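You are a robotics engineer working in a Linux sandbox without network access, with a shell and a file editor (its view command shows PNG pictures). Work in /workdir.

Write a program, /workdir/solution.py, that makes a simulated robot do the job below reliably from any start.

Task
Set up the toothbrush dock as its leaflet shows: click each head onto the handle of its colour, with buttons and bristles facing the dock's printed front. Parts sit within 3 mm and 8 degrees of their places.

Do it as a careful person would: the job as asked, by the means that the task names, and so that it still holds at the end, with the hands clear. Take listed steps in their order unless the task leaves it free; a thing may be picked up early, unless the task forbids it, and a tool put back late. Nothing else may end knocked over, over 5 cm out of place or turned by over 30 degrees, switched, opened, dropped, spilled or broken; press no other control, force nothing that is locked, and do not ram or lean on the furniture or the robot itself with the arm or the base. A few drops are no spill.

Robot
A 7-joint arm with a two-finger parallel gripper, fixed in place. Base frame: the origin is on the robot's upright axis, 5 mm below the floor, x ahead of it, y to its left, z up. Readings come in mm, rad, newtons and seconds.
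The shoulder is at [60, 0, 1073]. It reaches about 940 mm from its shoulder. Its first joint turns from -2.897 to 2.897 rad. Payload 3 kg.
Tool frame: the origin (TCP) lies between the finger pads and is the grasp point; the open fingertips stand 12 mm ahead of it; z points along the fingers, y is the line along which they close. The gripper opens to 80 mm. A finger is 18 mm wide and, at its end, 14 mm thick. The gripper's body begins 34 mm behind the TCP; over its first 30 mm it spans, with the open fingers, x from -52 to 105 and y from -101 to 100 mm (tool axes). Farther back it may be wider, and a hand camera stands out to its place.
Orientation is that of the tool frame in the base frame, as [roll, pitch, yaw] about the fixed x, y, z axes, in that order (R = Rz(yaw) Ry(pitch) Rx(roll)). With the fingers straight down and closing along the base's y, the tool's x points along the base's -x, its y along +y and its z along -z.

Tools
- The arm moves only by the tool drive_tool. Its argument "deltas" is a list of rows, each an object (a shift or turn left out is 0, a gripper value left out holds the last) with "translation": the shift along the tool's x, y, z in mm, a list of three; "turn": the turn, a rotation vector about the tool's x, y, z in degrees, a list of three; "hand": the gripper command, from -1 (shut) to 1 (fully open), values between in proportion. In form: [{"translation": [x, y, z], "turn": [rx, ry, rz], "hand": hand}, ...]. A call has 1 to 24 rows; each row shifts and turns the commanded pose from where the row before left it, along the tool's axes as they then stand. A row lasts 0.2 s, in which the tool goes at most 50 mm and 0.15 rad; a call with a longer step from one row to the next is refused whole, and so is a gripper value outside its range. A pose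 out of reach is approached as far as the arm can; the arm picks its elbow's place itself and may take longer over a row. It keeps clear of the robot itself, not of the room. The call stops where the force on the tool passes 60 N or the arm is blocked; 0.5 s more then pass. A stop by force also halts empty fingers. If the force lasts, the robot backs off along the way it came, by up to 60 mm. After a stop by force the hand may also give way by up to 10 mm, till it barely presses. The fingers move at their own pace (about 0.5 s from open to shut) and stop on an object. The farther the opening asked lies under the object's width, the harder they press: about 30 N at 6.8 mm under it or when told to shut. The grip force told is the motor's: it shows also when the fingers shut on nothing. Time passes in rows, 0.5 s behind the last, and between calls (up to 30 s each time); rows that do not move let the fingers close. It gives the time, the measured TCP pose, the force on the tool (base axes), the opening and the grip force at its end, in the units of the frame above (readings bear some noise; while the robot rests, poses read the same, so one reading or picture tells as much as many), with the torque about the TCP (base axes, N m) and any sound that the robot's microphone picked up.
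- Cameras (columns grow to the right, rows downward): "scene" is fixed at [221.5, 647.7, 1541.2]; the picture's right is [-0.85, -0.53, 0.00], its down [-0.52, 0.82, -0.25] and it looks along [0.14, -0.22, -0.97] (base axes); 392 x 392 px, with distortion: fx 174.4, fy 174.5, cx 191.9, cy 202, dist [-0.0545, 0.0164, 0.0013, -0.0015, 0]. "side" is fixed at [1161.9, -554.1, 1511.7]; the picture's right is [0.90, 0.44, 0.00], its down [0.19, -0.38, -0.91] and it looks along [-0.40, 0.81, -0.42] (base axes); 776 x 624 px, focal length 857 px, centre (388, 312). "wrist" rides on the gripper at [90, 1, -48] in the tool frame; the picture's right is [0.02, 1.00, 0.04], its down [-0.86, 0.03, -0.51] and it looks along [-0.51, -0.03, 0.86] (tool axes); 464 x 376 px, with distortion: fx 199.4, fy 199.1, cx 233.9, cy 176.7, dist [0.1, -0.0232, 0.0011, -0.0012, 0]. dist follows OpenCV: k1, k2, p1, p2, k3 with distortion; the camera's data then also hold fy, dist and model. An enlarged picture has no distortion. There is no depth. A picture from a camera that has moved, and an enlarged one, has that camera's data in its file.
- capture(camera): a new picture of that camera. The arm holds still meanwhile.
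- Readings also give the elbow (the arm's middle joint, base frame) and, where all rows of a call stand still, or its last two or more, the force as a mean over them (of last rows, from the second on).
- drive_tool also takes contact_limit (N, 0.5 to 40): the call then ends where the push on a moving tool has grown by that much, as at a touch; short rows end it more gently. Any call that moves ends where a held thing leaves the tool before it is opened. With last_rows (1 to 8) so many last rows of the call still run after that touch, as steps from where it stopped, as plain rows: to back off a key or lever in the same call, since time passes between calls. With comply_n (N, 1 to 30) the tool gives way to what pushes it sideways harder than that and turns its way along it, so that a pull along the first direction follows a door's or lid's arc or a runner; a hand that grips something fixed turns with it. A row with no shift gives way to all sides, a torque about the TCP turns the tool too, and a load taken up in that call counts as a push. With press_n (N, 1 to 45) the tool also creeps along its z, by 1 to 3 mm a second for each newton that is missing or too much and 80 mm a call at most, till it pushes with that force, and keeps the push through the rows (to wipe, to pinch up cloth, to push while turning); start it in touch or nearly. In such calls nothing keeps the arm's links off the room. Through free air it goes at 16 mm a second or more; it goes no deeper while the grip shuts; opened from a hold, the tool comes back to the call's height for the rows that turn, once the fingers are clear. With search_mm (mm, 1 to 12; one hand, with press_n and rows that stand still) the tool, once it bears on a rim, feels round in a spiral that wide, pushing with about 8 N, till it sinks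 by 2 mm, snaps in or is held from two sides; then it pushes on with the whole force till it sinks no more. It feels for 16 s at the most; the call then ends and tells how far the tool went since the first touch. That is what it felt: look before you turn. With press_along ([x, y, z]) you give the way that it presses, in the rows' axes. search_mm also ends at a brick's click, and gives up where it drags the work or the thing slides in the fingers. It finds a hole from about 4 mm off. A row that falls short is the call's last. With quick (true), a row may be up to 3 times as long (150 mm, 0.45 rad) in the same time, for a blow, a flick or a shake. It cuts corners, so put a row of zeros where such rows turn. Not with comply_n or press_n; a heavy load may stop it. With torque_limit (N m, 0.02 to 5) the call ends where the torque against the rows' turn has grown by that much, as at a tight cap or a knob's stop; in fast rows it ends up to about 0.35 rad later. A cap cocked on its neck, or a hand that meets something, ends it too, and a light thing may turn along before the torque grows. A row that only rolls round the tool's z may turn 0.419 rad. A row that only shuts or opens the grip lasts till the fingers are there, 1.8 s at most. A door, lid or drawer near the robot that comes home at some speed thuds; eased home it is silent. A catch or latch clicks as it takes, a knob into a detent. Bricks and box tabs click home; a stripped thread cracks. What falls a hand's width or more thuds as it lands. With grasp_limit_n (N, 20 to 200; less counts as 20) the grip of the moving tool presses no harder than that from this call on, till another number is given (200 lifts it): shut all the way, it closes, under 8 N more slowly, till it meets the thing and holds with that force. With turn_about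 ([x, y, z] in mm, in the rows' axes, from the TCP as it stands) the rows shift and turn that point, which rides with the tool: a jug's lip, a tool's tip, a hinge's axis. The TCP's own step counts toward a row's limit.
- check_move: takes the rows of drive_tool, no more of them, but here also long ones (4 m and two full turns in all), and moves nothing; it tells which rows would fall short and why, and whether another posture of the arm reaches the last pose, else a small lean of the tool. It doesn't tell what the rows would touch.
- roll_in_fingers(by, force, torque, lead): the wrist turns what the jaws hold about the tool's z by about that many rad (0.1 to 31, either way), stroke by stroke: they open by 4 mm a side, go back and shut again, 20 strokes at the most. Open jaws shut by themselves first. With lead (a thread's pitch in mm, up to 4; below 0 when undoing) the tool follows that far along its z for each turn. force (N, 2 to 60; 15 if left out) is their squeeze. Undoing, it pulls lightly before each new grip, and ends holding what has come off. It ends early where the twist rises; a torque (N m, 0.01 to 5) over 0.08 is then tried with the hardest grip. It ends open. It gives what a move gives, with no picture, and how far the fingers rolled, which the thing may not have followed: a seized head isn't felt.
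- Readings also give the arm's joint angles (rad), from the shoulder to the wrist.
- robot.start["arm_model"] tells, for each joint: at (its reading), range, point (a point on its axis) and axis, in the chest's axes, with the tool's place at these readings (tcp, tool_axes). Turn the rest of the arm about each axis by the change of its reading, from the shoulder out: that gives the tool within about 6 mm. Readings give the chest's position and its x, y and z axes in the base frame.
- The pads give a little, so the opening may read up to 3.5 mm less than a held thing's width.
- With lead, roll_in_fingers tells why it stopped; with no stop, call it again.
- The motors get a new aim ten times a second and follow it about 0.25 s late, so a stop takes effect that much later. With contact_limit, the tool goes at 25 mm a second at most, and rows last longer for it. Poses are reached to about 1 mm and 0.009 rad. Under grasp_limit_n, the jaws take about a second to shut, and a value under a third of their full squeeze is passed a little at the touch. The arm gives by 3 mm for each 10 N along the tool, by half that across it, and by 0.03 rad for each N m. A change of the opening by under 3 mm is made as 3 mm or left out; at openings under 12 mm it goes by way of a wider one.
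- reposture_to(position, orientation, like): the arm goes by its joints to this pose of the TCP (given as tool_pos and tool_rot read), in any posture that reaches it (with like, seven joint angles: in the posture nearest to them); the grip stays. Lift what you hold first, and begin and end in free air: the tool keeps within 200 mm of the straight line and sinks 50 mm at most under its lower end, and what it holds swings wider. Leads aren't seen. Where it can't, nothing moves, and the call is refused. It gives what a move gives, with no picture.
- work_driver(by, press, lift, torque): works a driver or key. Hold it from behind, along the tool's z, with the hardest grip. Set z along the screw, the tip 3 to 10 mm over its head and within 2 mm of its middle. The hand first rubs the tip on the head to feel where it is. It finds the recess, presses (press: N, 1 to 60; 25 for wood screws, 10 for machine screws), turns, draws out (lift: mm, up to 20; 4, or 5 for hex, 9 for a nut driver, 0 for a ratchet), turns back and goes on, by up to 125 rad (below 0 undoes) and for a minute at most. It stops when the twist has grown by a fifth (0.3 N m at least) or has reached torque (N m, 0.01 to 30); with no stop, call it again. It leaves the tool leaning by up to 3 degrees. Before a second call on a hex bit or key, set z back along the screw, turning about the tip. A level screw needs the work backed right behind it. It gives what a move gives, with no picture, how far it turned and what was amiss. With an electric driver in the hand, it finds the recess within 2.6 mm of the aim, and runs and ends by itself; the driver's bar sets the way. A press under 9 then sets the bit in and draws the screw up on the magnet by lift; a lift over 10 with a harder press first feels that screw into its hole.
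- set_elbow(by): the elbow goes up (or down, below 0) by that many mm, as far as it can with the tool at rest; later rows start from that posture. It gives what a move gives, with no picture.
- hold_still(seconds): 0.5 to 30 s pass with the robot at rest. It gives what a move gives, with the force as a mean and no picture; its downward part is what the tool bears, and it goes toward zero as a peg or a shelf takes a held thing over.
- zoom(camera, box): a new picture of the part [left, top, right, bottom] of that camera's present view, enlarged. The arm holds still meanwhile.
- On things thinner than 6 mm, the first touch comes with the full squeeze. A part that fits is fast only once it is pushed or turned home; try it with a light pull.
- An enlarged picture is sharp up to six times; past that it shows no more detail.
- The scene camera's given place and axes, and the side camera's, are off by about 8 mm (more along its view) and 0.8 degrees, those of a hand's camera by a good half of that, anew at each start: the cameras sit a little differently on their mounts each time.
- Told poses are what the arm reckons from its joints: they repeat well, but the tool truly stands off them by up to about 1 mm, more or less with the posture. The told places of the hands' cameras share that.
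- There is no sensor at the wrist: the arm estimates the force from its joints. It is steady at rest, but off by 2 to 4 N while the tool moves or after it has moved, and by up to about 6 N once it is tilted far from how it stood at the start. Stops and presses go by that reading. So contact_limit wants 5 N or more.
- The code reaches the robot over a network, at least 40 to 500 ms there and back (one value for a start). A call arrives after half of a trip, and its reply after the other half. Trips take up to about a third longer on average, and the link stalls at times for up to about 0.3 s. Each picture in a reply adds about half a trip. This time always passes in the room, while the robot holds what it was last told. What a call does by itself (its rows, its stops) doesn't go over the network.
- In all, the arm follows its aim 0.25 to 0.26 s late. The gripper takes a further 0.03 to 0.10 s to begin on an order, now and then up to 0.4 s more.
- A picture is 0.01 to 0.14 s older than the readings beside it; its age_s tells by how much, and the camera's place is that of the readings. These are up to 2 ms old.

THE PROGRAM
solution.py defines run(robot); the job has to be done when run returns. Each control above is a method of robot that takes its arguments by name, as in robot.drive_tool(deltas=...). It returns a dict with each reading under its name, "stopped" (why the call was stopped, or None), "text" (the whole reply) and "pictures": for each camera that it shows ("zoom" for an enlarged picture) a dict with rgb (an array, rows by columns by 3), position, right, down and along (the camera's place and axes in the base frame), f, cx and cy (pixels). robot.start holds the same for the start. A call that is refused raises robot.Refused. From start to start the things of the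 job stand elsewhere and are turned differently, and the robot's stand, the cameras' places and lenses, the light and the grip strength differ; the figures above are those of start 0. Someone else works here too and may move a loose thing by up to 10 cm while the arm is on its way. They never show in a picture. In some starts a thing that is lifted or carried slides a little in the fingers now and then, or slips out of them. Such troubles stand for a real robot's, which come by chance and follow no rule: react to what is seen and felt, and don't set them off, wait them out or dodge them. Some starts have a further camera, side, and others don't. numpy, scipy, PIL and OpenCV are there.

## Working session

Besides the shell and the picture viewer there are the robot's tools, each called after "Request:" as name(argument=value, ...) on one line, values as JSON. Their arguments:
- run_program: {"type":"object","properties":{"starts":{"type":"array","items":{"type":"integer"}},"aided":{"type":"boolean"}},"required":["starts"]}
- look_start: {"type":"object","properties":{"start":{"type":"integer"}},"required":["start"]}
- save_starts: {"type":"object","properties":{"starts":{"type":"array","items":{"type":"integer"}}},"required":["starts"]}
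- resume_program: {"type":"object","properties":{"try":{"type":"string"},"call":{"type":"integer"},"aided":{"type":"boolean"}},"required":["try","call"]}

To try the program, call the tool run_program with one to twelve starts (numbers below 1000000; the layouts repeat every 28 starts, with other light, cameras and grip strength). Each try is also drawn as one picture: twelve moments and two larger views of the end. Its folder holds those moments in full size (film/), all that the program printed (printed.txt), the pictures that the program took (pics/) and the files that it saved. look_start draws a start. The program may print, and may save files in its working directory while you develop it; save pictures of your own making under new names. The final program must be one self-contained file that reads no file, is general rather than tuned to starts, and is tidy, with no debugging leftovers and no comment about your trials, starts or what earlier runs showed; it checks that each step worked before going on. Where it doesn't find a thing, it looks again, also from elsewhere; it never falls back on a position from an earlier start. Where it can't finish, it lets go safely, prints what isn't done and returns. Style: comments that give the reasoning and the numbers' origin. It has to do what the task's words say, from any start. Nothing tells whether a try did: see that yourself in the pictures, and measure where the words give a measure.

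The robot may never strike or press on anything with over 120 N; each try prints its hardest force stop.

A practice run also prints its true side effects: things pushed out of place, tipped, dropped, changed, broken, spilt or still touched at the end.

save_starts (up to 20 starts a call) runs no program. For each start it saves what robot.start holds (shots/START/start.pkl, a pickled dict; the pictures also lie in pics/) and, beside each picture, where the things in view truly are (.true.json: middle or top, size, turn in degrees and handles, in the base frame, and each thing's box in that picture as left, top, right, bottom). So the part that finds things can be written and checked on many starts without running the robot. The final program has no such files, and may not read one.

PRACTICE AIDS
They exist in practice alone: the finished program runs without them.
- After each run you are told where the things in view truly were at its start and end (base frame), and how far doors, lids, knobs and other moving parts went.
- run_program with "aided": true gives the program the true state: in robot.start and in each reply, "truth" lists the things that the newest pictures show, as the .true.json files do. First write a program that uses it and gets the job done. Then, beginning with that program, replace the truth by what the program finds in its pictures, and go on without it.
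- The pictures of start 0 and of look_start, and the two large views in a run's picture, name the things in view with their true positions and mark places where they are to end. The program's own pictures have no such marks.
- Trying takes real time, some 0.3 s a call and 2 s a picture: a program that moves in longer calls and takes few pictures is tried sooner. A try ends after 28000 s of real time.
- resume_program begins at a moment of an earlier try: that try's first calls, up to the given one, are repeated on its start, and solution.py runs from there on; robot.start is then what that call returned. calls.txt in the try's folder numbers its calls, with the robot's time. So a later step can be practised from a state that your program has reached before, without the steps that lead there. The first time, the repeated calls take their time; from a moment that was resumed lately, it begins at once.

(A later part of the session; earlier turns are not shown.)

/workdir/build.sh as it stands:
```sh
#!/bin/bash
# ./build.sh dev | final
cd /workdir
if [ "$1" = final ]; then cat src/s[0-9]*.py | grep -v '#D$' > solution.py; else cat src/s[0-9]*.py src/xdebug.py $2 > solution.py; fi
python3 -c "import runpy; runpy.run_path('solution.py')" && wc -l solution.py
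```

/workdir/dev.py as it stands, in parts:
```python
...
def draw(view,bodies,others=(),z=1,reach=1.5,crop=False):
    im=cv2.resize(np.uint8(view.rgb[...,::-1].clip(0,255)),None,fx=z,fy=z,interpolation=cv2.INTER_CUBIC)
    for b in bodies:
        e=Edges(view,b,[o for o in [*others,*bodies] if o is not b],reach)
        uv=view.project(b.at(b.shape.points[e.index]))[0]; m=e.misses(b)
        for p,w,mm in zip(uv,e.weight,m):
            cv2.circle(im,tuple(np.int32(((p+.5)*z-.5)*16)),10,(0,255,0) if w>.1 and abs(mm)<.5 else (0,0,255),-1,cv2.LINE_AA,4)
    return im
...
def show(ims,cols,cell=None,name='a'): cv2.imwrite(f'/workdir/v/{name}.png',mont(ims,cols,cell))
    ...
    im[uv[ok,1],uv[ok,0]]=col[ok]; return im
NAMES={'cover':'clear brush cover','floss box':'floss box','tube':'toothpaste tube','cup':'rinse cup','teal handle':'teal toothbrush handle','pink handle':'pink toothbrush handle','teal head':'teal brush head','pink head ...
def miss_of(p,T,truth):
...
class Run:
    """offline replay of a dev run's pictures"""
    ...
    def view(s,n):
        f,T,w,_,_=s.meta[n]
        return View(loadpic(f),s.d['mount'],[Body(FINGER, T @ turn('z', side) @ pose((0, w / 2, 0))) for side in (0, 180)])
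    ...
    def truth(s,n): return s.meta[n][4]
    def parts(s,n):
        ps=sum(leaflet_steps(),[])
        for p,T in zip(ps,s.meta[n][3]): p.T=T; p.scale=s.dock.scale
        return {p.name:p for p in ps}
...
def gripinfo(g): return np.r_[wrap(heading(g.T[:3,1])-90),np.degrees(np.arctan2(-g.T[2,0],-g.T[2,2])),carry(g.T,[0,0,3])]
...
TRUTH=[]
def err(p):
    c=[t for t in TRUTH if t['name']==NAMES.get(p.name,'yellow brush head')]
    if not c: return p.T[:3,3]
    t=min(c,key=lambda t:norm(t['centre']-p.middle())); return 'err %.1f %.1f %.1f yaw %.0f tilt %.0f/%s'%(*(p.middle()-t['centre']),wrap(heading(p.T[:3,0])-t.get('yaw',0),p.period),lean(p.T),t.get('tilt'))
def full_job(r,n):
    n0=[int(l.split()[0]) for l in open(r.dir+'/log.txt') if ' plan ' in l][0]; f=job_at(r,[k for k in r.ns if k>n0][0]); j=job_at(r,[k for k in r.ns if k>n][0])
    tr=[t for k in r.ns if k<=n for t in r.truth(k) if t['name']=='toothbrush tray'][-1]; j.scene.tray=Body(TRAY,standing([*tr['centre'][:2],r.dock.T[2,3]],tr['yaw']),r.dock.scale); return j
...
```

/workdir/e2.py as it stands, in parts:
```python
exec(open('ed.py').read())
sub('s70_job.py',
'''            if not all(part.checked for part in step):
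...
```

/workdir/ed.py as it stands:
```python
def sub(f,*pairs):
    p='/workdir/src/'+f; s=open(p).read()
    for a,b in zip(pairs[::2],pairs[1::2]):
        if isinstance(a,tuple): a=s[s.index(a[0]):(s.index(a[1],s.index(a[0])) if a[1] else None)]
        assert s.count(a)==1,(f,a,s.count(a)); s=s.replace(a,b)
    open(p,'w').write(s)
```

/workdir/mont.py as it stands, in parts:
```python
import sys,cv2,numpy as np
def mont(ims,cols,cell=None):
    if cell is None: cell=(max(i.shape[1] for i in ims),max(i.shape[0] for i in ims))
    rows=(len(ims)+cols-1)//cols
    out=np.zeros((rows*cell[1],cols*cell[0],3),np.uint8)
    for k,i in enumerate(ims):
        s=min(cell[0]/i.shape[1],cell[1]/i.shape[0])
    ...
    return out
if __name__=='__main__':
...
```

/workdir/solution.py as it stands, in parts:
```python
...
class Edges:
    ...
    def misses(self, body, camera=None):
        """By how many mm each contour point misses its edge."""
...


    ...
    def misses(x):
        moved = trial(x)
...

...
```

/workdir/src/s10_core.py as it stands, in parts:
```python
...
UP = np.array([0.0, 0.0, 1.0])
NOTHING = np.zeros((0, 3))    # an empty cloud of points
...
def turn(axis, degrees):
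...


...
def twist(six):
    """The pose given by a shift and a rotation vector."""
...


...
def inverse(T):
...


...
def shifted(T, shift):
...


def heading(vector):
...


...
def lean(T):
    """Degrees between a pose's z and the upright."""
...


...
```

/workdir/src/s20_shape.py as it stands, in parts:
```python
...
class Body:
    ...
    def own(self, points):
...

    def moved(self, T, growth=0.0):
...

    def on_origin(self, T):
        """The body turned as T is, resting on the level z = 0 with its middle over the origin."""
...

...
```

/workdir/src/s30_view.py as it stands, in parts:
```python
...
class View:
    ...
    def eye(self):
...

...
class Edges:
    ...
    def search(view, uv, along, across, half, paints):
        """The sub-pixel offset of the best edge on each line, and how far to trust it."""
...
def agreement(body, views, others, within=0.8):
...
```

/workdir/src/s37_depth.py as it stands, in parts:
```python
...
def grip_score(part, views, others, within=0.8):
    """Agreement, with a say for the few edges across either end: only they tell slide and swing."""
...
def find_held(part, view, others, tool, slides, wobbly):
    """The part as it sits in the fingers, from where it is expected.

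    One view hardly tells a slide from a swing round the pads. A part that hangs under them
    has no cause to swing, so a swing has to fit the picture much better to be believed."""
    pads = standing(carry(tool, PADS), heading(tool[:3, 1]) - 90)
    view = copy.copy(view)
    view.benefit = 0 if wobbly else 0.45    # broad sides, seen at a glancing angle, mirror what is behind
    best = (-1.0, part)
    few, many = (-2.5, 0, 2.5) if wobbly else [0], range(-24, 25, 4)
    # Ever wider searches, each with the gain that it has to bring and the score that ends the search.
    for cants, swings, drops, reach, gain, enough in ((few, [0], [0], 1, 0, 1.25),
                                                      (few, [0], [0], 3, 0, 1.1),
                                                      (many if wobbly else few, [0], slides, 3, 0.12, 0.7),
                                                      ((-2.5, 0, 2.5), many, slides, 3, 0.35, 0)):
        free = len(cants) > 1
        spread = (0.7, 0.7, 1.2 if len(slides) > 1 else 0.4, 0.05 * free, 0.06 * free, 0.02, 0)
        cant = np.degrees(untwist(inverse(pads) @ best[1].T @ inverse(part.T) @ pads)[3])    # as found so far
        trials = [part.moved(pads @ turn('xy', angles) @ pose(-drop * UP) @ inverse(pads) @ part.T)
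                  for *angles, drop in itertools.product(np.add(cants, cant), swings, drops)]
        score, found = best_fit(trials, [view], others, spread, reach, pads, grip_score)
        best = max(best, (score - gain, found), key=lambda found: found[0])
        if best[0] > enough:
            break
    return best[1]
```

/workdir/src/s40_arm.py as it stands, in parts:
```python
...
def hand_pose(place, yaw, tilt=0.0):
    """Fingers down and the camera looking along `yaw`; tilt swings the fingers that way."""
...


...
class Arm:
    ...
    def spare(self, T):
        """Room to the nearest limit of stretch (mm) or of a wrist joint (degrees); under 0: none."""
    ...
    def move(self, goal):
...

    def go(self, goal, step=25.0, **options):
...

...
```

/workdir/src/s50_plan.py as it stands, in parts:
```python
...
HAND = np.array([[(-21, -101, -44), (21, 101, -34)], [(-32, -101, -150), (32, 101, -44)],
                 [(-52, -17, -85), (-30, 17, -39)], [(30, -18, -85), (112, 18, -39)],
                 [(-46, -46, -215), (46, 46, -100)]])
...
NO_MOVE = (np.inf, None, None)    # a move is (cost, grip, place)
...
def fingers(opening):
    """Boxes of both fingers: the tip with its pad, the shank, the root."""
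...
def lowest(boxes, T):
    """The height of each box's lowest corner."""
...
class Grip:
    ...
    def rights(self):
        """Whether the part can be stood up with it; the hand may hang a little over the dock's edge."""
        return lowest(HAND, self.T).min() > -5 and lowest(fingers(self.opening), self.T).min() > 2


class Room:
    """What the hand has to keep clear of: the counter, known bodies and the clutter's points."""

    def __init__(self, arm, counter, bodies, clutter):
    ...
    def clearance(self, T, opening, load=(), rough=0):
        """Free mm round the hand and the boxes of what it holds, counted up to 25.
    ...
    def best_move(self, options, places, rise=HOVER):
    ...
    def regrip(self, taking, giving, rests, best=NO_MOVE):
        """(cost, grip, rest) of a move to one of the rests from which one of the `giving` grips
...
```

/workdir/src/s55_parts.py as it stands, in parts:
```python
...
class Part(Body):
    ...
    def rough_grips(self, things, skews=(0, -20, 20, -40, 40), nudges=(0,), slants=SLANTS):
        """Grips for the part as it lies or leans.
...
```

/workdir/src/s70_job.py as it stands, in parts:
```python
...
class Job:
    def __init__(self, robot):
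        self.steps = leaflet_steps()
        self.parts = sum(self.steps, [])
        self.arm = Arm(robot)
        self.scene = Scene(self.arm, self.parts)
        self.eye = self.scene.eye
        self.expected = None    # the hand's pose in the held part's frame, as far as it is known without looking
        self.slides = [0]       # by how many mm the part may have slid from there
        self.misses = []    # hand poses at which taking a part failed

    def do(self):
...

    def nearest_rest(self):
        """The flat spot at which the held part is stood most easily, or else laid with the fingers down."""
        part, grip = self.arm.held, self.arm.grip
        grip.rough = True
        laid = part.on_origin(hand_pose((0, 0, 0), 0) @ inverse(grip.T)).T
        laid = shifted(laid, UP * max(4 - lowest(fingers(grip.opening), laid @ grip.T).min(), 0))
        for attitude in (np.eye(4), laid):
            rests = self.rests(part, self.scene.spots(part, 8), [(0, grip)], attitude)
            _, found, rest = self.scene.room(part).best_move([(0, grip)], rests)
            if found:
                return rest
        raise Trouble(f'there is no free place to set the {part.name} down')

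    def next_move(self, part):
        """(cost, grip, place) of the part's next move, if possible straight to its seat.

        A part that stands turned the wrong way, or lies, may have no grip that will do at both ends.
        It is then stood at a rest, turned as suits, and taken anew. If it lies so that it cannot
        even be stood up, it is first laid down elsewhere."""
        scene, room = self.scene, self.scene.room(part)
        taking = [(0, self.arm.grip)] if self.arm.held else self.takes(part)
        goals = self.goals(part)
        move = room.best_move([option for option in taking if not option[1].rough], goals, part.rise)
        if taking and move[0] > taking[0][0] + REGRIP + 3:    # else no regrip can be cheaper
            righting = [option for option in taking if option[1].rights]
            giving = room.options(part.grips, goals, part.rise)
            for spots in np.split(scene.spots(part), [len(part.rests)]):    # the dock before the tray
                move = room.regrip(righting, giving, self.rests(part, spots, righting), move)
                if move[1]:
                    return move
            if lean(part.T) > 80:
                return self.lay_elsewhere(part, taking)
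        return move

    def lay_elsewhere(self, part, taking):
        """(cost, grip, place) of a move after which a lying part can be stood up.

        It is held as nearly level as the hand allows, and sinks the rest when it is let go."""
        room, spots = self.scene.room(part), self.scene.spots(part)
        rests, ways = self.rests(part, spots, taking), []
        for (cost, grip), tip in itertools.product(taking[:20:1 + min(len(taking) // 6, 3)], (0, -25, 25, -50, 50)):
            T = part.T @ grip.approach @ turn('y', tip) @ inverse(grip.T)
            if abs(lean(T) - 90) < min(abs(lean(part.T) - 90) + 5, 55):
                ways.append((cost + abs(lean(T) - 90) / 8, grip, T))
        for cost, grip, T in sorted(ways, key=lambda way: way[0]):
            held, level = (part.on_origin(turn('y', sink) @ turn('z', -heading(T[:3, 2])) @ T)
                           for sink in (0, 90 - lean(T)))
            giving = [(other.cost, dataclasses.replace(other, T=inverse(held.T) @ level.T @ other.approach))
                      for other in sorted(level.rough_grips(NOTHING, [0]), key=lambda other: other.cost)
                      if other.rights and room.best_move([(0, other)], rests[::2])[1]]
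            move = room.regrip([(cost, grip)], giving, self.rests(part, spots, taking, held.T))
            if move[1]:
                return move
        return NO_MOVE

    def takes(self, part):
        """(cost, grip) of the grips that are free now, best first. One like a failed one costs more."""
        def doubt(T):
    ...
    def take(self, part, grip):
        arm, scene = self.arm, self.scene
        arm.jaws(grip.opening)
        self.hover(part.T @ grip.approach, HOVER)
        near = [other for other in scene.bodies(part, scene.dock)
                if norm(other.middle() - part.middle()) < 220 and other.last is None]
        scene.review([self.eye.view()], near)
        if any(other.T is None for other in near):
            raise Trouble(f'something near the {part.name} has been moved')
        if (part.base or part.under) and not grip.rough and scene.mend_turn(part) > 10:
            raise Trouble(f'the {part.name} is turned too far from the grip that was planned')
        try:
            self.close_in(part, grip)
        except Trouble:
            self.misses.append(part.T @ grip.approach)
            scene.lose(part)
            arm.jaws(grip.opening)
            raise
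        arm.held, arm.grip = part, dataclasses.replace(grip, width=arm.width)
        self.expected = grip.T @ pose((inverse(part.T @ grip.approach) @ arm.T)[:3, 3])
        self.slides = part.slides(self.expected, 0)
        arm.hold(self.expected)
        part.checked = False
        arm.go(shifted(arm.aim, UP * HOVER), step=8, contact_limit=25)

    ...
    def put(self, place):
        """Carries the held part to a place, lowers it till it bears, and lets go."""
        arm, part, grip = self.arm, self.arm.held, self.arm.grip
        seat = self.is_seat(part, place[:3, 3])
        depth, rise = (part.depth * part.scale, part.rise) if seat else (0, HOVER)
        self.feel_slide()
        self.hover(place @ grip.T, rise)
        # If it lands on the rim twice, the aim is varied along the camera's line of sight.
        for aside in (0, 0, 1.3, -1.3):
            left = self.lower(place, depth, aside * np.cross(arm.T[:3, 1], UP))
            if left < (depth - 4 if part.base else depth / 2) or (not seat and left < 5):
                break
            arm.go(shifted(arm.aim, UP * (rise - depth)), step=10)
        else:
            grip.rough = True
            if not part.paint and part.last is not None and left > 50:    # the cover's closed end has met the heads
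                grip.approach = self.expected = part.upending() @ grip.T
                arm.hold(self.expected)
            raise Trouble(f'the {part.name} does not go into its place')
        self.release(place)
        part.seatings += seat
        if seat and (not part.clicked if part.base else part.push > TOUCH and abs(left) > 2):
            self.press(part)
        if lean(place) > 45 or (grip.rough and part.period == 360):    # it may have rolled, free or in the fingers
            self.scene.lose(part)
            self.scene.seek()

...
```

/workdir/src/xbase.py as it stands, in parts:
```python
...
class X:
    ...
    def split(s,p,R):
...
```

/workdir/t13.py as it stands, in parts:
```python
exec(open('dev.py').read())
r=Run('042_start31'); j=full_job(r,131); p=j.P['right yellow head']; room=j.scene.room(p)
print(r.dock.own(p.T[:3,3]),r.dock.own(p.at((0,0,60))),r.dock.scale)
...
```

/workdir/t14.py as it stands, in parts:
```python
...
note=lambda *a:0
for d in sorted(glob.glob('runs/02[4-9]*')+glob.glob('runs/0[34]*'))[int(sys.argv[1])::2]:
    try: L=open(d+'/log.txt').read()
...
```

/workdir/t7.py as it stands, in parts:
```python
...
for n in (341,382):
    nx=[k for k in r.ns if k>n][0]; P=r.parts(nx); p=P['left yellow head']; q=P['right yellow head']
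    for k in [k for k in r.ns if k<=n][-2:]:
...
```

```bash
cd /workdir && cat > t15.py <<'EOF'
exec(open('dev.py').read())
note=lambda *a:0
for name,n,pn in (('042_start31',130,'right yellow head'),('027_start59',445,'right yellow head'),('027_start62',521,'left yellow head')):
    r=Run(name); self=j=full_job(r,n); part=j.P[pn]; part.hemmed=True; taking=j.takes(part)
    room, spots = self.scene.room(part), self.scene.spots(part)
    rests, ways = self.rests(part, spots, taking), []
    print(name,r.dock.own(spots).round().tolist(),len(rests))
    for (cost, grip), tip in itertools.product(taking[:20:1 + min(len(taking) // 6, 3)], (0, -25, 25, -50, 50)):
        T = part.T @ grip.approach @ turn('y', tip) @ inverse(grip.T)
        if tip==0: print(' take',gripinfo(grip),round(cost),grip.rights,lean(T).round(1),lean(part.T).round(1))
        if abs(lean(T) - 90) < min(abs(lean(part.T) - 90) + 5, 55):
            ways.append((cost + abs(lean(T) - 90) / 8, grip, T))
    for cost, grip, T in sorted(ways, key=lambda way: way[0]):
        held, level = (part.on_origin(turn('y', sink) @ turn('z', -heading(T[:3, 2])) @ T) for sink in (0, 90 - lean(T)))
        allg=level.rough_grips(NOTHING, [0])
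        giving = [(other.cost, dataclasses.replace(other, T=inverse(held.T) @ level.T @ other.approach))
                      for other in sorted(allg, key=lambda other: other.cost)
                      if other.rights and room.best_move([(0, other)], rests[::2])[1]]
        lr=self.rests(part, spots, taking, held.T)
        print('  way',len(allg),len(giving),len(lr),'put ok',sum(room.best_move([(0,grip)],[x])[1] is not None for x in lr),'give ok',sum(room.best_move(giving[:8],[x])[1] is not None for x in lr),
          'best clear',max([room.clearance(x@grip.T,grip.opening) for x in lr],default=None))
EOF
python3 t15.py
```

```text
042_start31 [[-112.0, 0.0, 20.0], [-17.0, -35.0, 20.0], [-62.0, -34.0, 20.0], [-418.0, 37.0, 4.0], [-369.0, 40.0, 4.0], [-280.0, 65.0, 4.0]] 144
 take [   6.   -120.37    8.24    0.86   11.91] 41 False 90.4 90.4
 take [   6.   -135.37    8.68    0.91   13.9 ] 42 False 90.4 90.4
 take [   6.   -135.37    9.48    0.99   14.89] 58 False 90.4 90.4
  way 36 3 57 put ok 4 give ok 6 best clear 4.869442877118615
  way 36 3 57 put ok 5 give ok 6 best clear 3.094123554032362
  way 36 3 57 put ok 5 give ok 6 best clear 4.000819192901635
027_start59 [[-112.0, 0.0, 20.0], [-18.0, -35.0, 20.0], [-62.0, -34.0, 20.0], [-279.0, 46.0, 4.0], [-320.0, 74.0, 4.0], [-229.0, 59.0, 4.0]] 120
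 take [-91.    53.53   0.15   8.27   6.36] 20 False 87.5 87.5
 take [ 89.   -70.53   0.11   6.45   3.28] 25 False 87.5 87.5
 take [-91.    53.53   0.18  10.2    3.44] 37 False 87.5 87.5
  way 36 3 82 put ok 0 give ok 3 best clear 0.6952279332309672
  way 36 3 82 put ok 0 give ok 3 best clear -0.03677160381232625
  way 36 3 82 put ok 0 give ok 3 best clear 1.4633871452815495
027_start62 [[-112.0, 0.0, 20.0], [-17.0, -35.0, 20.0], [-62.0, -34.0, 20.0], [-447.0, -25.0, 4.0], [-387.0, -24.0, 4.0], [-297.0, -32.0, 4.0]] 144
 take [  52.   -131.05    6.43    8.23    9.34] 45 False 86.0 86.0
  way 37 3 69 put ok 6 give ok 4 best clear 6.298444976968675
```

```bash
cd /workdir && cat > /tmp/e.py <<'EOF'
exec(open('ed.py').read())
sub('s70_job.py',
("""        It is held as nearly level as the hand allows""","""        for (cost, grip), tip in"""),
'''        It is held as nearly level as the hand allows, and sinks the rest when it is let go. For a
        part that is hemmed in, any open place is a gain, even if it has to be laid once more."""
        room, spots = self.scene.room(part), self.scene.spots(part)
        rests, ways, way_out = self.rests(part, spots, taking), [], NO_MOVE
''',
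"""            move = room.regrip([(cost, grip)], giving, self.rests(part, spots, taking, held.T))
            if move[1]:
                return move
        return NO_MOVE
""","""            move = room.regrip([(cost, grip)], giving, self.rests(part, spots, taking, held.T))
            if move[1]:
                return move
            if part.hemmed and not way_out[1]:
                way_out = room.best_move([(cost, grip)], self.rests(part, spots, taking, grip.over_ground(held.T)))
        return way_out
""",
"""        laid = part.on_origin(hand_pose((0, 0, 0), 0) @ inverse(grip.T)).T
        laid = shifted(laid, UP * max(4 - lowest(fingers(grip.opening), laid @ grip.T).min(), 0))
""","""        laid = grip.over_ground(part.on_origin(hand_pose((0, 0, 0), 0) @ inverse(grip.T)).T)
""")
sub('s50_plan.py',
"""lowest(fingers(self.opening), self.T).min() > 2
""",'''lowest(fingers(self.opening), self.T).min() > 2

    def over_ground(self, T):
        """The part's pose T, raised at need so that the fingertips keep 4 mm over the level z = 0."""
        return shifted(T, UP * max(4 - lowest(fingers(self.opening), T @ self.T).min(), 0))
''')
EOF
python3 /tmp/e.py; sed -i "s/sorted(glob.glob('runs\/02\[4-9\]\*')+glob.glob('runs\/0\[34\]\*'))/['runs\/'+x for x in sys.argv[2:]]/" t14.py
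A="042_start31 027_start59 027_start62"; (timeout 550 python3 t14.py 0 $A > /tmp/a0 2>&1 & timeout 550 python3 t14.py 1 $A > /tmp/a1 2>&1; wait); cat /tmp/a0 /tmp/a1
cat > /tmp/v.py <<'EOF'
exec(open('dev.py').read())
ims=[]
for name,n,pn in (('025_start32',535,'teal head'),('026_start33',210,'left yellow head'),('026_start38',383,'left yellow head'),('027_start63',340,'left yellow head'),('038_start43',1154,'pink head'),('026_start30',1091,'right yellow head'),('027_start56',514,'left yellow head'),('037_start70',101,'right yellow head')):
    r=Run(name); ks=[k for k in r.ns if k<=n][-4:]; vs=[r.view(k) for k in ks]; v=min(vs,key=lambda v:v.T[2,2]); im=np.uint8(v.rgb[...,::-1]).copy(); cv2.putText(im,name,(3,20),0,.7,(0,0,255),2); ims.append(im)
show(ims,4,(380,308))
EOF
python3 /tmp/v.py
```

```text
042_start31 130 right yellow head [ 96. -20.  27.] 90 [(0, inf, None, None, 2), (3, 46.3, [6.0, -120.0, 8.0, 1.0, 12.0], 90, 28)]
027_start62 521 left yellow head [42. 11. 28.] 86 [(0, inf, None, None, 2), (1, 50.2, [52.0, -131.0, 6.0, 8.0, 9.0], 86, 27)]
027_start59 445 right yellow head [-39. -33.  27.] 88 [(0, inf, None, None, 3), (6, inf, None, None, 32)]
```

View /workdir/v/a.png

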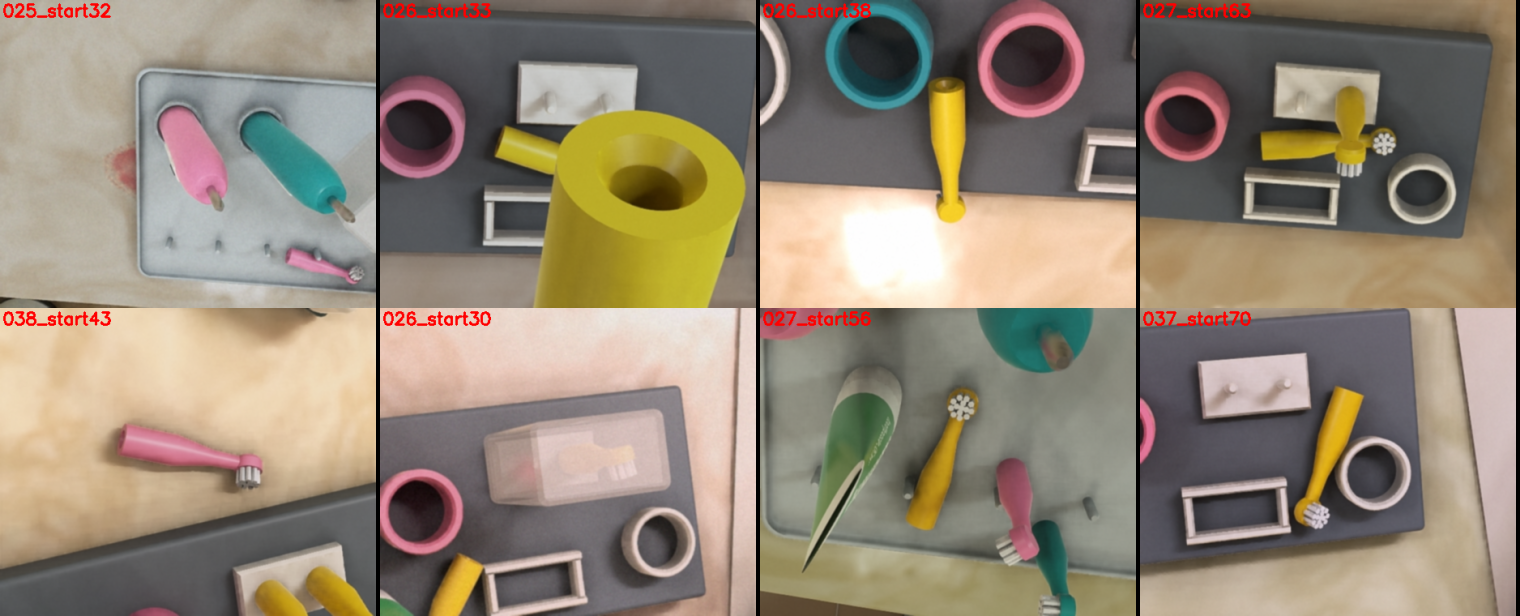

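```bash
cd /workdir && cat src/xresume.py; cat > /tmp/v.py <<'EOF'
exec(open('dev.py').read())
r=Run('042_start49'); ims=[]
for n in (298,301):
    P=r.parts(n); p=P['floss box']; v=r.view(n); others=[b for b in P.values() if b.T is not None and b is not p]+[r.dock]
    f=find_held(p,v,others,r.T(n),[0],False); v.benefit=.45
    print(n,grip_score(p,[v],others),agreement(p,[v],others),grip_score(f,[v],others),agreement(f,[v],others))
    ims+=[draw(v,[p],others),draw(v,[f],others)]
show(ims[1:],3)
EOF
python3 /tmp/v.py; sed -n 100,108p runs/042_start31/calls.txt
```

```text
# ---- resume harness: RESUME=(run, call of a picture whose part poses are right, lost part or None)
_init=Job.__init__
def init(self,robot):
    name,n,lost=RESUME; D=pickle.load(open(f'/workdir/runs/{name}/data.pkl','rb')); now=robot.start; robot.start=D['start']
    _init(self,robot); a,s=self.arm,self.scene; a.reply=robot.r.hold_still(seconds=0.5); a.aim=a.T
    s.dock=Body(DOCK,*D['dock']); s.measured=True; self.eye.mount=D['mount']; s.clutter=D['clutter']
    homes=[]; tr=[t for q in D['pics'] if q[0]<=n for t in q[4] if t['name']=='toothbrush tray'][-1]; s.tray=Body(TRAY,standing([*tr['centre'][:2],s.dock.T[2,3]],tr['yaw']),s.dock.scale)
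    n0=[int(l.split()[0]) for l in open(f'/workdir/runs/{name}/log.txt') if ' plan ' in l][0]
    for p,T0,T in zip(self.parts,[q for q in D['pics'] if q[0]>n0][0][3],[q for q in D['pics'] if q[0]<=n][-1][3]):
        p.T,p.scale=T,s.dock.scale; homes.append(T0[:3,3]); p.checked=s.sits(p)
        if p.name==lost: s.lose(p); p.last=a.T[:3,3]
    c=D['clutter']; c=c[cKDTree(np.array(homes)[:,:2]).query(c[:,:2])[0]>70]; s.clouds=[c]
Job.__init__=init
298 1.1760662937199764 0.8757714836733396 1.1761138998730947 0.8758175919442871
301 0.835715758645472 0.6991879122578181 0.7233931845788362 0.652876214268892
100 205.1 s drive_tool
101 206.7 s drive_tool
102 209.3 s drive_tool
103 215.0 s drive_tool
104 216.3 s drive_tool
105 218.9 s drive_tool
106 222.9 s drive_tool
107 223.2 s zoom
108 228.0 s drive_tool
```

View /workdir/v/a.png

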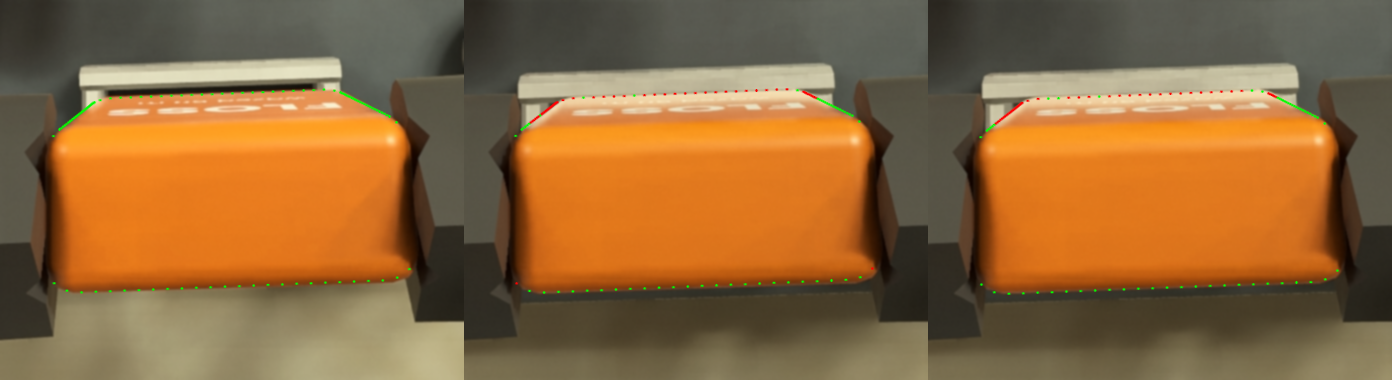

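```bash
cd /workdir && cat > t16.py <<'EOF'
exec(open('dev.py').read())
import re
note=lambda *a:0
N=0
for d in sorted(glob.glob('runs/03[2359]_*')+glob.glob('runs/04[12]*'))[int(sys.argv[1])::2]:
    try: r=Run(d[5:])
    except Exception: continue
    part=None
    for l in open(r.dir+'/log.txt'):
        m=re.match(r'(\d+) (plan|room) ([a-z ]+) \d',l)
        if m: part=m[3]
        if re.match(r'\d+  held ',l):
            n=int(l.split()[0]); P=r.parts(n); p=P[part]; v=r.view(n); TRUTH[:]=r.truth(n)
            others=[b for b in P.values() if b.T is not None and b is not p]+[r.dock]
            tw=np.array([float(x) for x in re.search(r'\[(.*?)\]',l)[1].split()])/[1,1,1,57.3,57.3,57.3]
            f=p.moved(p.T@twist(tw)); v.benefit=0 if p.slim else .45; N+=1
            a,b=grip_score(p,[v],others),grip_score(f,[v],others)
            if a-0.08>b: print(d[5:],n,part,'%.2f %.2f'%(a,b),err(p),'|',err(f))
print(N)
EOF
(timeout 500 python3 t16.py 0 > /tmp/a0 2>&1 & timeout 500 python3 t16.py 1 > /tmp/a1 2>&1; wait); cat /tmp/a0 /tmp/a1
```

```text
033_start124 152 cover 1.18 1.07 err 0.2 0.7 -0.0 yaw -0 tilt 0/0 | err -0.0 0.9 -0.2 yaw -0 tilt 0/0
042_start49 332 cup 1.22 1.13 err 0.8 0.8 1.5 yaw 10 tilt 0/0 | err 0.7 0.7 1.4 yaw 10 tilt 0/0
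298
033_start125 259 cup 1.07 0.91 err -0.4 -0.8 -0.5 yaw -4 tilt 0/0 | err -0.5 -0.9 -0.7 yaw -4 tilt 0/0
041_start47 414 pink handle 0.84 0.72 err -0.2 0.1 -0.9 yaw 1 tilt 1/0 | err -0.1 -0.1 -0.8 yaw 1 tilt 0/0
041_start49 255 floss box 1.15 1.01 err 0.5 0.0 0.9 yaw -0 tilt 0/0 | err 0.4 -0.3 1.1 yaw -0 tilt 0/0
334
```

```bash
cd /workdir && cat > /tmp/e.py <<'EOF'
exec(open('ed.py').read())
sub('s37_depth.py',"    best = (-1.0, part)\n","    best = (grip_score(part, [view], others) - 0.08, part)    # a fit that is clearly worse has gone astray\n")
EOF
python3 /tmp/e.py; grep -c "gone astray" src/s37_depth.py; ./build.sh dev src/xresume.py && echo "RESUME=('042_start31',98,'right yellow head')" >> solution.py && python3 -c "import runpy; runpy.run_path('solution.py')" && echo built
```

```text
1
2197 solution.py
built
```

Request:
resume_program(try="042_start31", call=105, aided=true)

```text
start 31: the program ran to its end; ended at 1393 s after 476 calls; force stops 0; side effects: dock paste is still touched; picture: runs/043_start31/film.png
truly, at the start (base frame, mm): toothbrush dock middle [648.0, 204.0, 839.0], turned -43.0 degrees; teal toothbrush handle middle [443.0, 534.0, 892.0], turned 34.0 degrees; pink toothbrush handle middle [395.0, 574.0, 892.0], turned -77.0 degrees; yellow brush head middle [337.0, 490.0, 853.0], turned 154.0 degrees; yellow brush head middle [388.0, 434.0, 853.0], turned -77.0 degrees; clear brush cover middle [472.0, 487.0, 861.0], turned -173.0 degrees; floss box middle [460.0, 406.0, 842.0], turned -140.0 degrees; toothpaste tube middle [502.0, 359.0, 876.0], turned -130.0 degrees; rinse cup middle [549.0, 431.0, 856.0], turned 4.0 degrees; teal brush head middle [360.0, 460.0, 853.0], turned 27.0 degrees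; pink brush head middle [427.0, 427.0, 853.0], turned -122.0 degrees; toothbrush tray middle [445.0, 468.0, 826.0], turned -40.0 degrees; scale tare button middle [572.0, 534.0, 835.0], slid to -0.0 (shut 0.0, open 2.0); tumbler middle [687.0, 485.0, 862.0], turned -91.0 degrees; left drawer middle [586.0, 305.0, 670.0], slid to 0.0 (shut 0.0, open 340.0)
truly, at the end (base frame, mm): toothbrush dock middle [648.0, 205.0, 839.0], turned -43.0 degrees; teal toothbrush handle middle [443.0, 534.0, 892.0], turned 34.0 degrees; pink toothbrush handle middle [395.0, 574.0, 892.0], turned -77.0 degrees; yellow brush head middle [728.0, 161.0, 877.0], turned -46.0 degrees; yellow brush head middle [710.0, 178.0, 877.0], turned -43.0 degrees; clear brush cover middle [719.0, 170.0, 877.0], turned -43.0 degrees; floss box middle [460.0, 406.0, 842.0], turned -140.0 degrees; toothpaste tube middle [587.0, 176.0, 1429.0], turned 1.0 degrees; rinse cup middle [549.0, 431.0, 856.0], turned 4.0 degrees; teal brush head middle [360.0, 460.0, 853.0], turned 27.0 degrees; pink brush head middle [427.0, 427.0, 853.0], turned -122.0 degrees
truly, parts that move: scale tare button slides from 0 (shut) to 2 (open) mm: -0 at the start, -0 to -0 on the way, -0 at the end; left drawer slides from 0 (shut) to 340 (open) mm: 0 at the start, 0 to 0 on the way, 0 at the end; print key slides from 0 (shut) to 2 (open) mm: -0 at the start, -0 to -0 on the way, -0 at the end; next name key slides from 0 (shut) to 2 (open) mm: -0 at the start, -0 to -0 on the way, -0 at the end; printer power key slides from 0 (shut) to 2 (open) mm: -0 at the start, -0 to -0 on the way, -0 at the end; tape cover turns from 0 (shut) to 115 (open) degrees: -0 at the start, -0 to -0 on the way, -0 at the end; thermometer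 key slides from 0 (shut) to 1 (open) mm: -0 at the start, -0 to -0 on the way, -0 at the end
Stopped: there is no free place to set the toothpaste tube down.
Stopped: there is no safe place to let go of the toothpaste tube.
Not done: the toothpaste tube has not been seen in its place.
Not done: the floss box has not been seen in its place.
Not done: the cup has not been seen in its place.
Not done: the teal handle has not been seen in its place.
Not done: the pink handle has not been seen in its place.
Not done: the teal head has not been seen in its place.
Not done: the pink head has not been seen in its place.
```

```bash
cd /workdir; grep -E "plan|TROUBLE|MOVED|fallen!|room" runs/043_start31/log.txt | cut -c1-130; awk '/plan toothpaste/{f=1} f' runs/043_start31/log.txt | cut -c1-150 | head -50
```

```text
25 fallen! right yellow head 5 0.95 err -0.5 0.3 -0.3 yaw -13 tilt 91/90
25 plan right yellow head 1 inf None None None
25 TROUBLE there is no free way to move the right yellow head
32 plan right yellow head 1 45.96 [2.0 -120.7 8.2 0.3 11.9] [11.9 -50.6 28.3] 90.68
59 MOVED yellow brush head 117.05 [388.0 434.0 853.0] [606.0 189.0 843.0] -156.00 90 tcp [539.8 67.9 1162.5]
77 fallen! right yellow head 5 0.97 err -0.5 0.2 -0.1 yaw 2 tilt 90/90
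77 plan right yellow head 1 44.95 [97.7 -20.0 7.0 -0.2 33.2] [14.4 -25.5 29.4] 89.90
104 MOVED yellow brush head 17.20 [606.0 189.0 843.0] [616.0 203.0 843.0] 60.00 96 tcp [559.0 83.6 1163.6]
122 fallen! right yellow head 5 0.91 err -0.4 -0.3 0.4 yaw -0 tilt 95/96
122 plan right yellow head 1 59.74 [90.0 95.1 -0.0 -7.2 58.2] [-46.3 -18.4 29.3] 95.10
133 TROUBLE the fingers did not close on the right yellow head
137 MOVED yellow brush head 4.12 [616.0 203.0 843.0] [617.0 199.0 843.0] 64.00 96 tcp [599.6 191.6 1065.0]
160 fallen! right yellow head 5 0.92 err 0.0 -0.4 0.5 yaw -0 tilt 95/96
160 plan right yellow head 1 59.70 [-90.0 -95.0 0.0 -7.2 58.2] [-46.3 -18.4 29.2] 95.01
187 MOVED yellow brush head 20.00 [617.0 199.0 843.0] [629.0 183.0 843.0] 164.00 94 tcp [518.2 132.1 1162.1]
207 fallen! right yellow head 5 0.95 err -0.1 0.0 0.2 yaw -0 tilt 94/94
207 plan right yellow head 1 26.54 [-90.0 -77.1 -0.0 -9.1 58.1] [-62.0 -34.0 20.0] 0.00
240 MOVED yellow brush head 5.20 [580.0 223.0 874.0] [581.0 222.0 869.0] 0.00 0 tcp [496.2 130.8 1163.5]
258 plan right yellow head 1 2.29 [0.0 0.0 0.0 -2.9 58.8] [88.0 24.0 28.0] 0.01
296 plan left yellow head 1 5.94 [-180.0 -10.0 0.0 -2.9 58.8] [64.0 24.0 28.0] 0.01
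346 plan cover 1 5.57 [0.0 -20.0 15.0 0.0 73.8] [76.0 24.0 20.0] 0.01
385 plan toothpaste tube 1 5.85 [-180.0 20.0 0.0 0.0 89.7] [128.0 -22.0 20.0] 0.01
399 TROUBLE a move ended early (stopped in row 5: the held thing left the tool; the commanded pose is now the measured one)
403 MOVED toothpaste tube 140.85 [502.0 359.0 876.0] [623.0 293.0 847.0] 138.00 101 tcp [601.2 191.6 1065.7]
426 fallen! toothpaste tube 5 0.92 err -0.2 -0.3 -0.2 yaw -0 tilt 102/101
426 plan toothpaste tube 1 26.81 [-90.0 -101.6 0.0 -3.0 89.1] [-112.0 0.0 20.0] 0.00
442 TROUBLE the toothpaste tube has slid so far that the hand would not be free
449 plan toothpaste tube 1 inf None None None
449 TROUBLE there is no free place to set the toothpaste tube down
455 plan toothpaste tube 1 inf None None None
455 TROUBLE there is no free place to set the toothpaste tube down
461 plan toothpaste tube 1 inf None None None
461 TROUBLE there is no free place to set the toothpaste tube down
467 plan toothpaste tube 1 inf None None None
467 TROUBLE there is no free place to set the toothpaste tube down
385 plan toothpaste tube 1 5.85 [-180.0 20.0 0.0 0.0 89.7] [128.0 -22.0 20.0] 0.01
390  see [0.5 -0.3 0.5 0.0 0.0 0.6] 0.82 err -0.2 0.0 0.6 yaw 0 tilt 0/0
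393  see [-0.1 0.0 -0.2 0.0 0.0 0.4] 0.84 err -0.2 0.0 0.5 yaw 0 tilt 0/0
396  shut 10.10 11.95 30.90
399 !! stopped in row 5: the held thing left the tool; the commanded pose is now the measured one []
399 TROUBLE a move ended early (stopped in row 5: the held thing left the tool; the commanded pose is now the measured one)
403 MOVED toothpaste tube 140.85 [502.0 359.0 876.0] [623.0 293.0 847.0] 138.00 101 tcp [601.2 191.6 1065.7]
405 confirm 0.84
405 dock anew 0 0 [648.1 204.6 816.2]
416 found toothpaste tube 3 0.37 err -9.4 -11.7 45.6 yaw 68 tilt 0/101
416 tray 0.76 [444.5 467.9 816.1] []
416 fallen? toothpaste tube 0.69 err 7.7 8.6 -0.9 yaw -0 tilt 113/101
426 fallen! toothpaste tube 5 0.92 err -0.2 -0.3 -0.2 yaw -0 tilt 102/101
426 plan toothpaste tube 1 26.81 [-90.0 -101.6 0.0 -3.0 89.1] [-112.0 0.0 20.0] 0.00
430  see [0.4 -0.1 -0.7 -1.0 -0.3 -0.7] 0.95 err -0.9 -0.9 -0.9 yaw 0 tilt 102/101
433  see [-0.0 0.1 0.4 0.7 0.1 0.2] 0.84 err -0.4 -0.6 -0.4 yaw 0 tilt 102/101
436  shut 40.50 37.70 20.70
441  held [36.0 -0.5 7.4 -0.4 -23.7 0.3] 0.74 err 1.7 0.7 -0.1 yaw -7 tilt 24/19 39.80 22.40
442  base [0.0 0.0 0.0 0.0 0.0 0.0] 0.00
442 TROUBLE the toothpaste tube has slid so far that the hand would not be free
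449 confirm 0.88
449 dock anew 0 0 [648.2 204.6 816.2]
449 plan toothpaste tube 1 inf None None None
449 TROUBLE there is no free place to set the toothpaste tube down
455 confirm 0.88
455 dock anew 0 0 [648.2 204.6 816.2]
455 plan toothpaste tube 1 inf None None None
455 TROUBLE there is no free place to set the toothpaste tube down
461 confirm 0.89
461 dock anew 0 0 [648.2 204.6 816.2]
461 plan toothpaste tube 1 inf None None None
461 TROUBLE there is no free place to set the toothpaste tube down
467 confirm 0.89
467 dock anew 0 0 [648.4 204.7 816.2]
467 plan toothpaste tube 1 inf None None None
467 TROUBLE there is no free place to set the toothpaste tube down
475 end 1457.95 246.71 137
```

```bash
cd /workdir && cat > t17.py <<'EOF'
exec(open('dev.py').read())
r=Run('043_start31'); r.d['start']=Run('042_start31').d['start']
r.files=r.files[-len(r.ns):]; r.meta={p[0]:(f,*p[1:]) for f,p in zip(r.files,r.d['pics'])}
self=j=full_job(r,443); part=j.P['toothpaste tube']; n=[k for k in r.ns if k>443][0]
G=inverse(part.T)@r.T(n); grip=Grip(G,G,39.8,44,0,True); j.arm.held,j.arm.grip=part,grip
print(gripinfo(grip),grip.rights,lowest(HAND,G).min())
room=j.scene.room(part); spots=j.scene.spots(part,8)
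laid = grip.over_ground(part.on_origin(hand_pose((0, 0, 0), 0) @ inverse(grip.T)).T)
for att in (np.eye(4),laid):
    rests=j.rests(part,spots,[(0,grip)],att); v=np.array([(j.arm.spare(T@G),j.arm.spare(shifted(T@G,45*UP)),room.clearance(T@G,44)) for T in rests]); print(len(rests),v[np.argsort(-v.min(1))[:6]] if len(v) else '')
show([np.uint8(r.view(k).rgb[...,::-1]) for k in (426,430,433,441)],4,(380,308))
EOF
python3 t17.py
```

```text
[ -90.27 -101.92    0.11   -3.24   89.34] False -11.575829166941759
222 [[25.16 24.69  0.19]
 [ 6.88  6.43  0.19]
 [ 9.08  8.54  0.19]
 [27.19 26.66  0.19]
 [19.07 18.54  0.19]
 [35.77 35.2   0.19]]
7 [[ 19.9   24.88  -5.08]
 [ 20.77  25.67  -8.8 ]
 [ 21.69  26.5  -19.  ]
 [  8.22   8.22 -22.97]
 [ 21.01  25.89 -28.19]
 [-21.72 -21.72 -31.86]]
```

View /workdir/v/a.png

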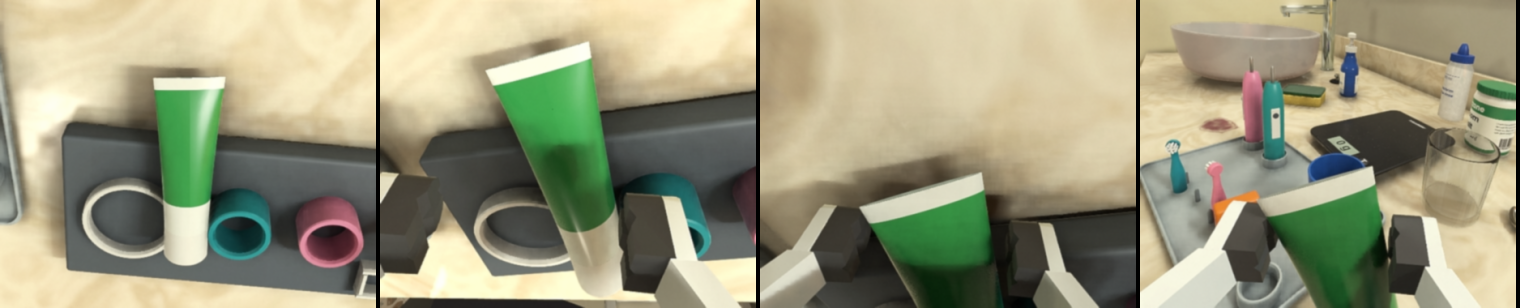

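```bash
cd /workdir && cat > /tmp/e.py <<'EOF'
exec(open('ed.py').read())
sub('s70_job.py',
("    def nearest_rest(self):","    def next_move(self"),
'''    def nearest_rest(self):
        """Where the held part is stood most easily, or else laid with the fingers down, or else put back."""
        part, grip = self.arm.held, self.arm.grip
        grip.rough = True
        # Each part rights itself from 10 degrees; 4 already lift the hand's end by 7 mm.
        leaning = [turn(axis, angle) for axis in 'xy' for angle in (4, -4)]
        laid = grip.over_ground(part.on_origin(hand_pose((0, 0, 0), 0) @ inverse(grip.T)).T)
        for attitude in (np.eye(4), *leaning, laid):
            rests = self.rests(part, self.scene.spots(part, 8), [(0, grip)], attitude)
            _, found, rest = self.scene.room(part).best_move([(0, grip)], rests)
            if found:
                return rest
        self.misses.append(self.origin)
        return self.origin @ inverse(grip.T)

''',
"""        self.misses = []    # hand poses at which taking a part failed
""","""        self.origin = None      # the hand's pose when it took that part
        self.misses = []        # hand poses at which taking a part failed
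""",
"""        arm.held, arm.grip = part, dataclasses.replace(grip, width=arm.width)
""","""        arm.held, arm.grip, self.origin = part, dataclasses.replace(grip, width=arm.width), arm.T
""",
"if lean(place) > 45 or (grip.rough","if lean(place) > 2 or (grip.rough")
EOF
python3 /tmp/e.py; sed -i "s/homes=\[\]; tr=/homes=[]; D0=pickle.load(open('\/workdir\/runs\/042_start31\/data.pkl','rb')); robot.start=D0['start']; tr=/" src/xresume.py
./build.sh dev src/xresume.py && echo "RESUME=('043_start31',393,'toothpaste tube')" >> solution.py && python3 -c "import runpy; runpy.run_path('solution.py')" && echo built; head -2 runs/043_start31/calls.txt; sed -n '390,402p' runs/043_start31/calls.txt; wc -l runs/043_start31/calls.txt
```

```text
2201 solution.py
built
1 2.4 s drive_tool
2 2.7 s zoom
390 933.2 s drive_tool
391 934.6 s drive_tool
392 936.0 s drive_tool
393 937.4 s drive_tool
394 938.8 s drive_tool
395 940.2 s drive_tool
396 941.5 s drive_tool
397 942.9 s drive_tool
398 944.3 s drive_tool
399 945.9 s drive_tool
400 947.1 s drive_tool
401 948.7 s drive_tool
402 951.4 s drive_tool
581 runs/043_start31/calls.txt
```

```bash
cd /workdir && sed -i "s/robot.start=D\['start'\]/robot.start=pickle.load(open('\/workdir\/runs\/042_start31\/data.pkl','rb'))['start']/" src/xresume.py && ./build.sh dev src/xresume.py && echo "RESUME=('043_start31',393,'toothpaste tube')" >> solution.py && python3 -c "import runpy; runpy.run_path('solution.py')" && echo built; sed -n '502,510p' runs/043_start31/calls.txt
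```

```text
2201 solution.py
built
502 1144.3 s drive_tool
503 1146.9 s drive_tool
504 1153.2 s drive_tool
505 1154.7 s drive_tool
506 1156.1 s drive_tool
507 1158.9 s drive_tool
508 1164.0 s drive_tool
509 1164.2 s zoom
510 1169.0 s drive_tool
```

Request:
resume_program(try="043_start31", call=507, aided=true)

```text
start 31: the program ran to its end; ended at 3220 s after 856 calls; force stops 0; side effects: none; picture: runs/044_start31/film.png
truly, at the start (base frame, mm): toothbrush dock middle [648.0, 204.0, 839.0], turned -43.0 degrees; teal toothbrush handle middle [443.0, 534.0, 892.0], turned 34.0 degrees; pink toothbrush handle middle [395.0, 574.0, 892.0], turned -77.0 degrees; yellow brush head middle [337.0, 490.0, 853.0], turned 154.0 degrees; yellow brush head middle [388.0, 434.0, 853.0], turned -77.0 degrees; clear brush cover middle [472.0, 487.0, 861.0], turned -173.0 degrees; floss box middle [460.0, 406.0, 842.0], turned -140.0 degrees; toothpaste tube middle [502.0, 359.0, 876.0], turned -130.0 degrees; rinse cup middle [549.0, 431.0, 856.0], turned 4.0 degrees; teal brush head middle [360.0, 460.0, 853.0], turned 27.0 degrees; pink brush head middle [427.0, 427.0, 853.0], turned -122.0 degrees; toothbrush tray middle [445.0, 468.0, 826.0], turned -40.0 degrees; scale tare button middle [572.0, 534.0, 835.0], slid to -0.0 (shut 0.0, open 2.0); tumbler middle [687.0, 485.0, 862.0], turned -91.0 degrees; left drawer middle [586.0, 305.0, 670.0], slid to 0.0 (shut 0.0, open 340.0)
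truly, at the end (base frame, mm): toothbrush dock middle [647.0, 205.0, 839.0], turned -43.0 degrees; teal toothbrush handle middle [621.0, 243.0, 908.0], turned -45.0 degrees; pink toothbrush handle middle [661.0, 204.0, 908.0], turned -44.0 degrees; yellow brush head middle [560.0, 189.0, 834.0], turned 68.0 degrees; yellow brush head middle [709.0, 177.0, 877.0], turned -42.0 degrees; clear brush cover middle [718.0, 170.0, 877.0], turned -45.0 degrees; floss box middle [669.0, 138.0, 858.0], turned 137.0 degrees; toothpaste tube middle [724.0, 100.0, 892.0], turned 138.0 degrees; rinse cup middle [567.0, 282.0, 872.0], turned -58.0 degrees; teal brush head middle [621.0, 242.0, 991.0], turned -42.0 degrees; pink brush head middle [660.0, 204.0, 991.0], turned -41.0 degrees; print key middle [853.0, 229.0, 860.0], slid to -0.0 (shut 0.0, open 2.0); next name key middle [841.0, 261.0, 860.0], slid to -0.0 (shut 0.0, open 2.0); printer power key middle [830.0, 293.0, 860.0], slid to -0.0 (shut 0.0, open 2.0); label printer middle [900.0, 263.0, 838.0], turned -70.0 degrees; thermometer key middle [932.0, 112.0, 827.0], slid to -0.0 (shut 0.0, open 1.0)
truly, parts that move: scale tare button slides from 0 (shut) to 2 (open) mm: -0 at the start, -0 to -0 on the way, -0 at the end; left drawer slides from 0 (shut) to 340 (open) mm: 0 at the start, 0 to 0 on the way, 0 at the end; print key slides from 0 (shut) to 2 (open) mm: -0 at the start, -0 to -0 on the way, -0 at the end; next name key slides from 0 (shut) to 2 (open) mm: -0 at the start, -0 to -0 on the way, -0 at the end; printer power key slides from 0 (shut) to 2 (open) mm: -0 at the start, -0 to -0 on the way, -0 at the end; thermometer key slides from 0 (shut) to 1 (open) mm: -0 at the start, -0 to -0 on the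 way, -0 at the end; tape cover turns from 0 (shut) to 115 (open) degrees: -0 at the start, -0 to -0 on the way, -0 at the end; soap dispenser pump slides from 0 (shut) to 13 (open) mm: -0 at the start, -0 to -0 on the way, -0 at the end
```

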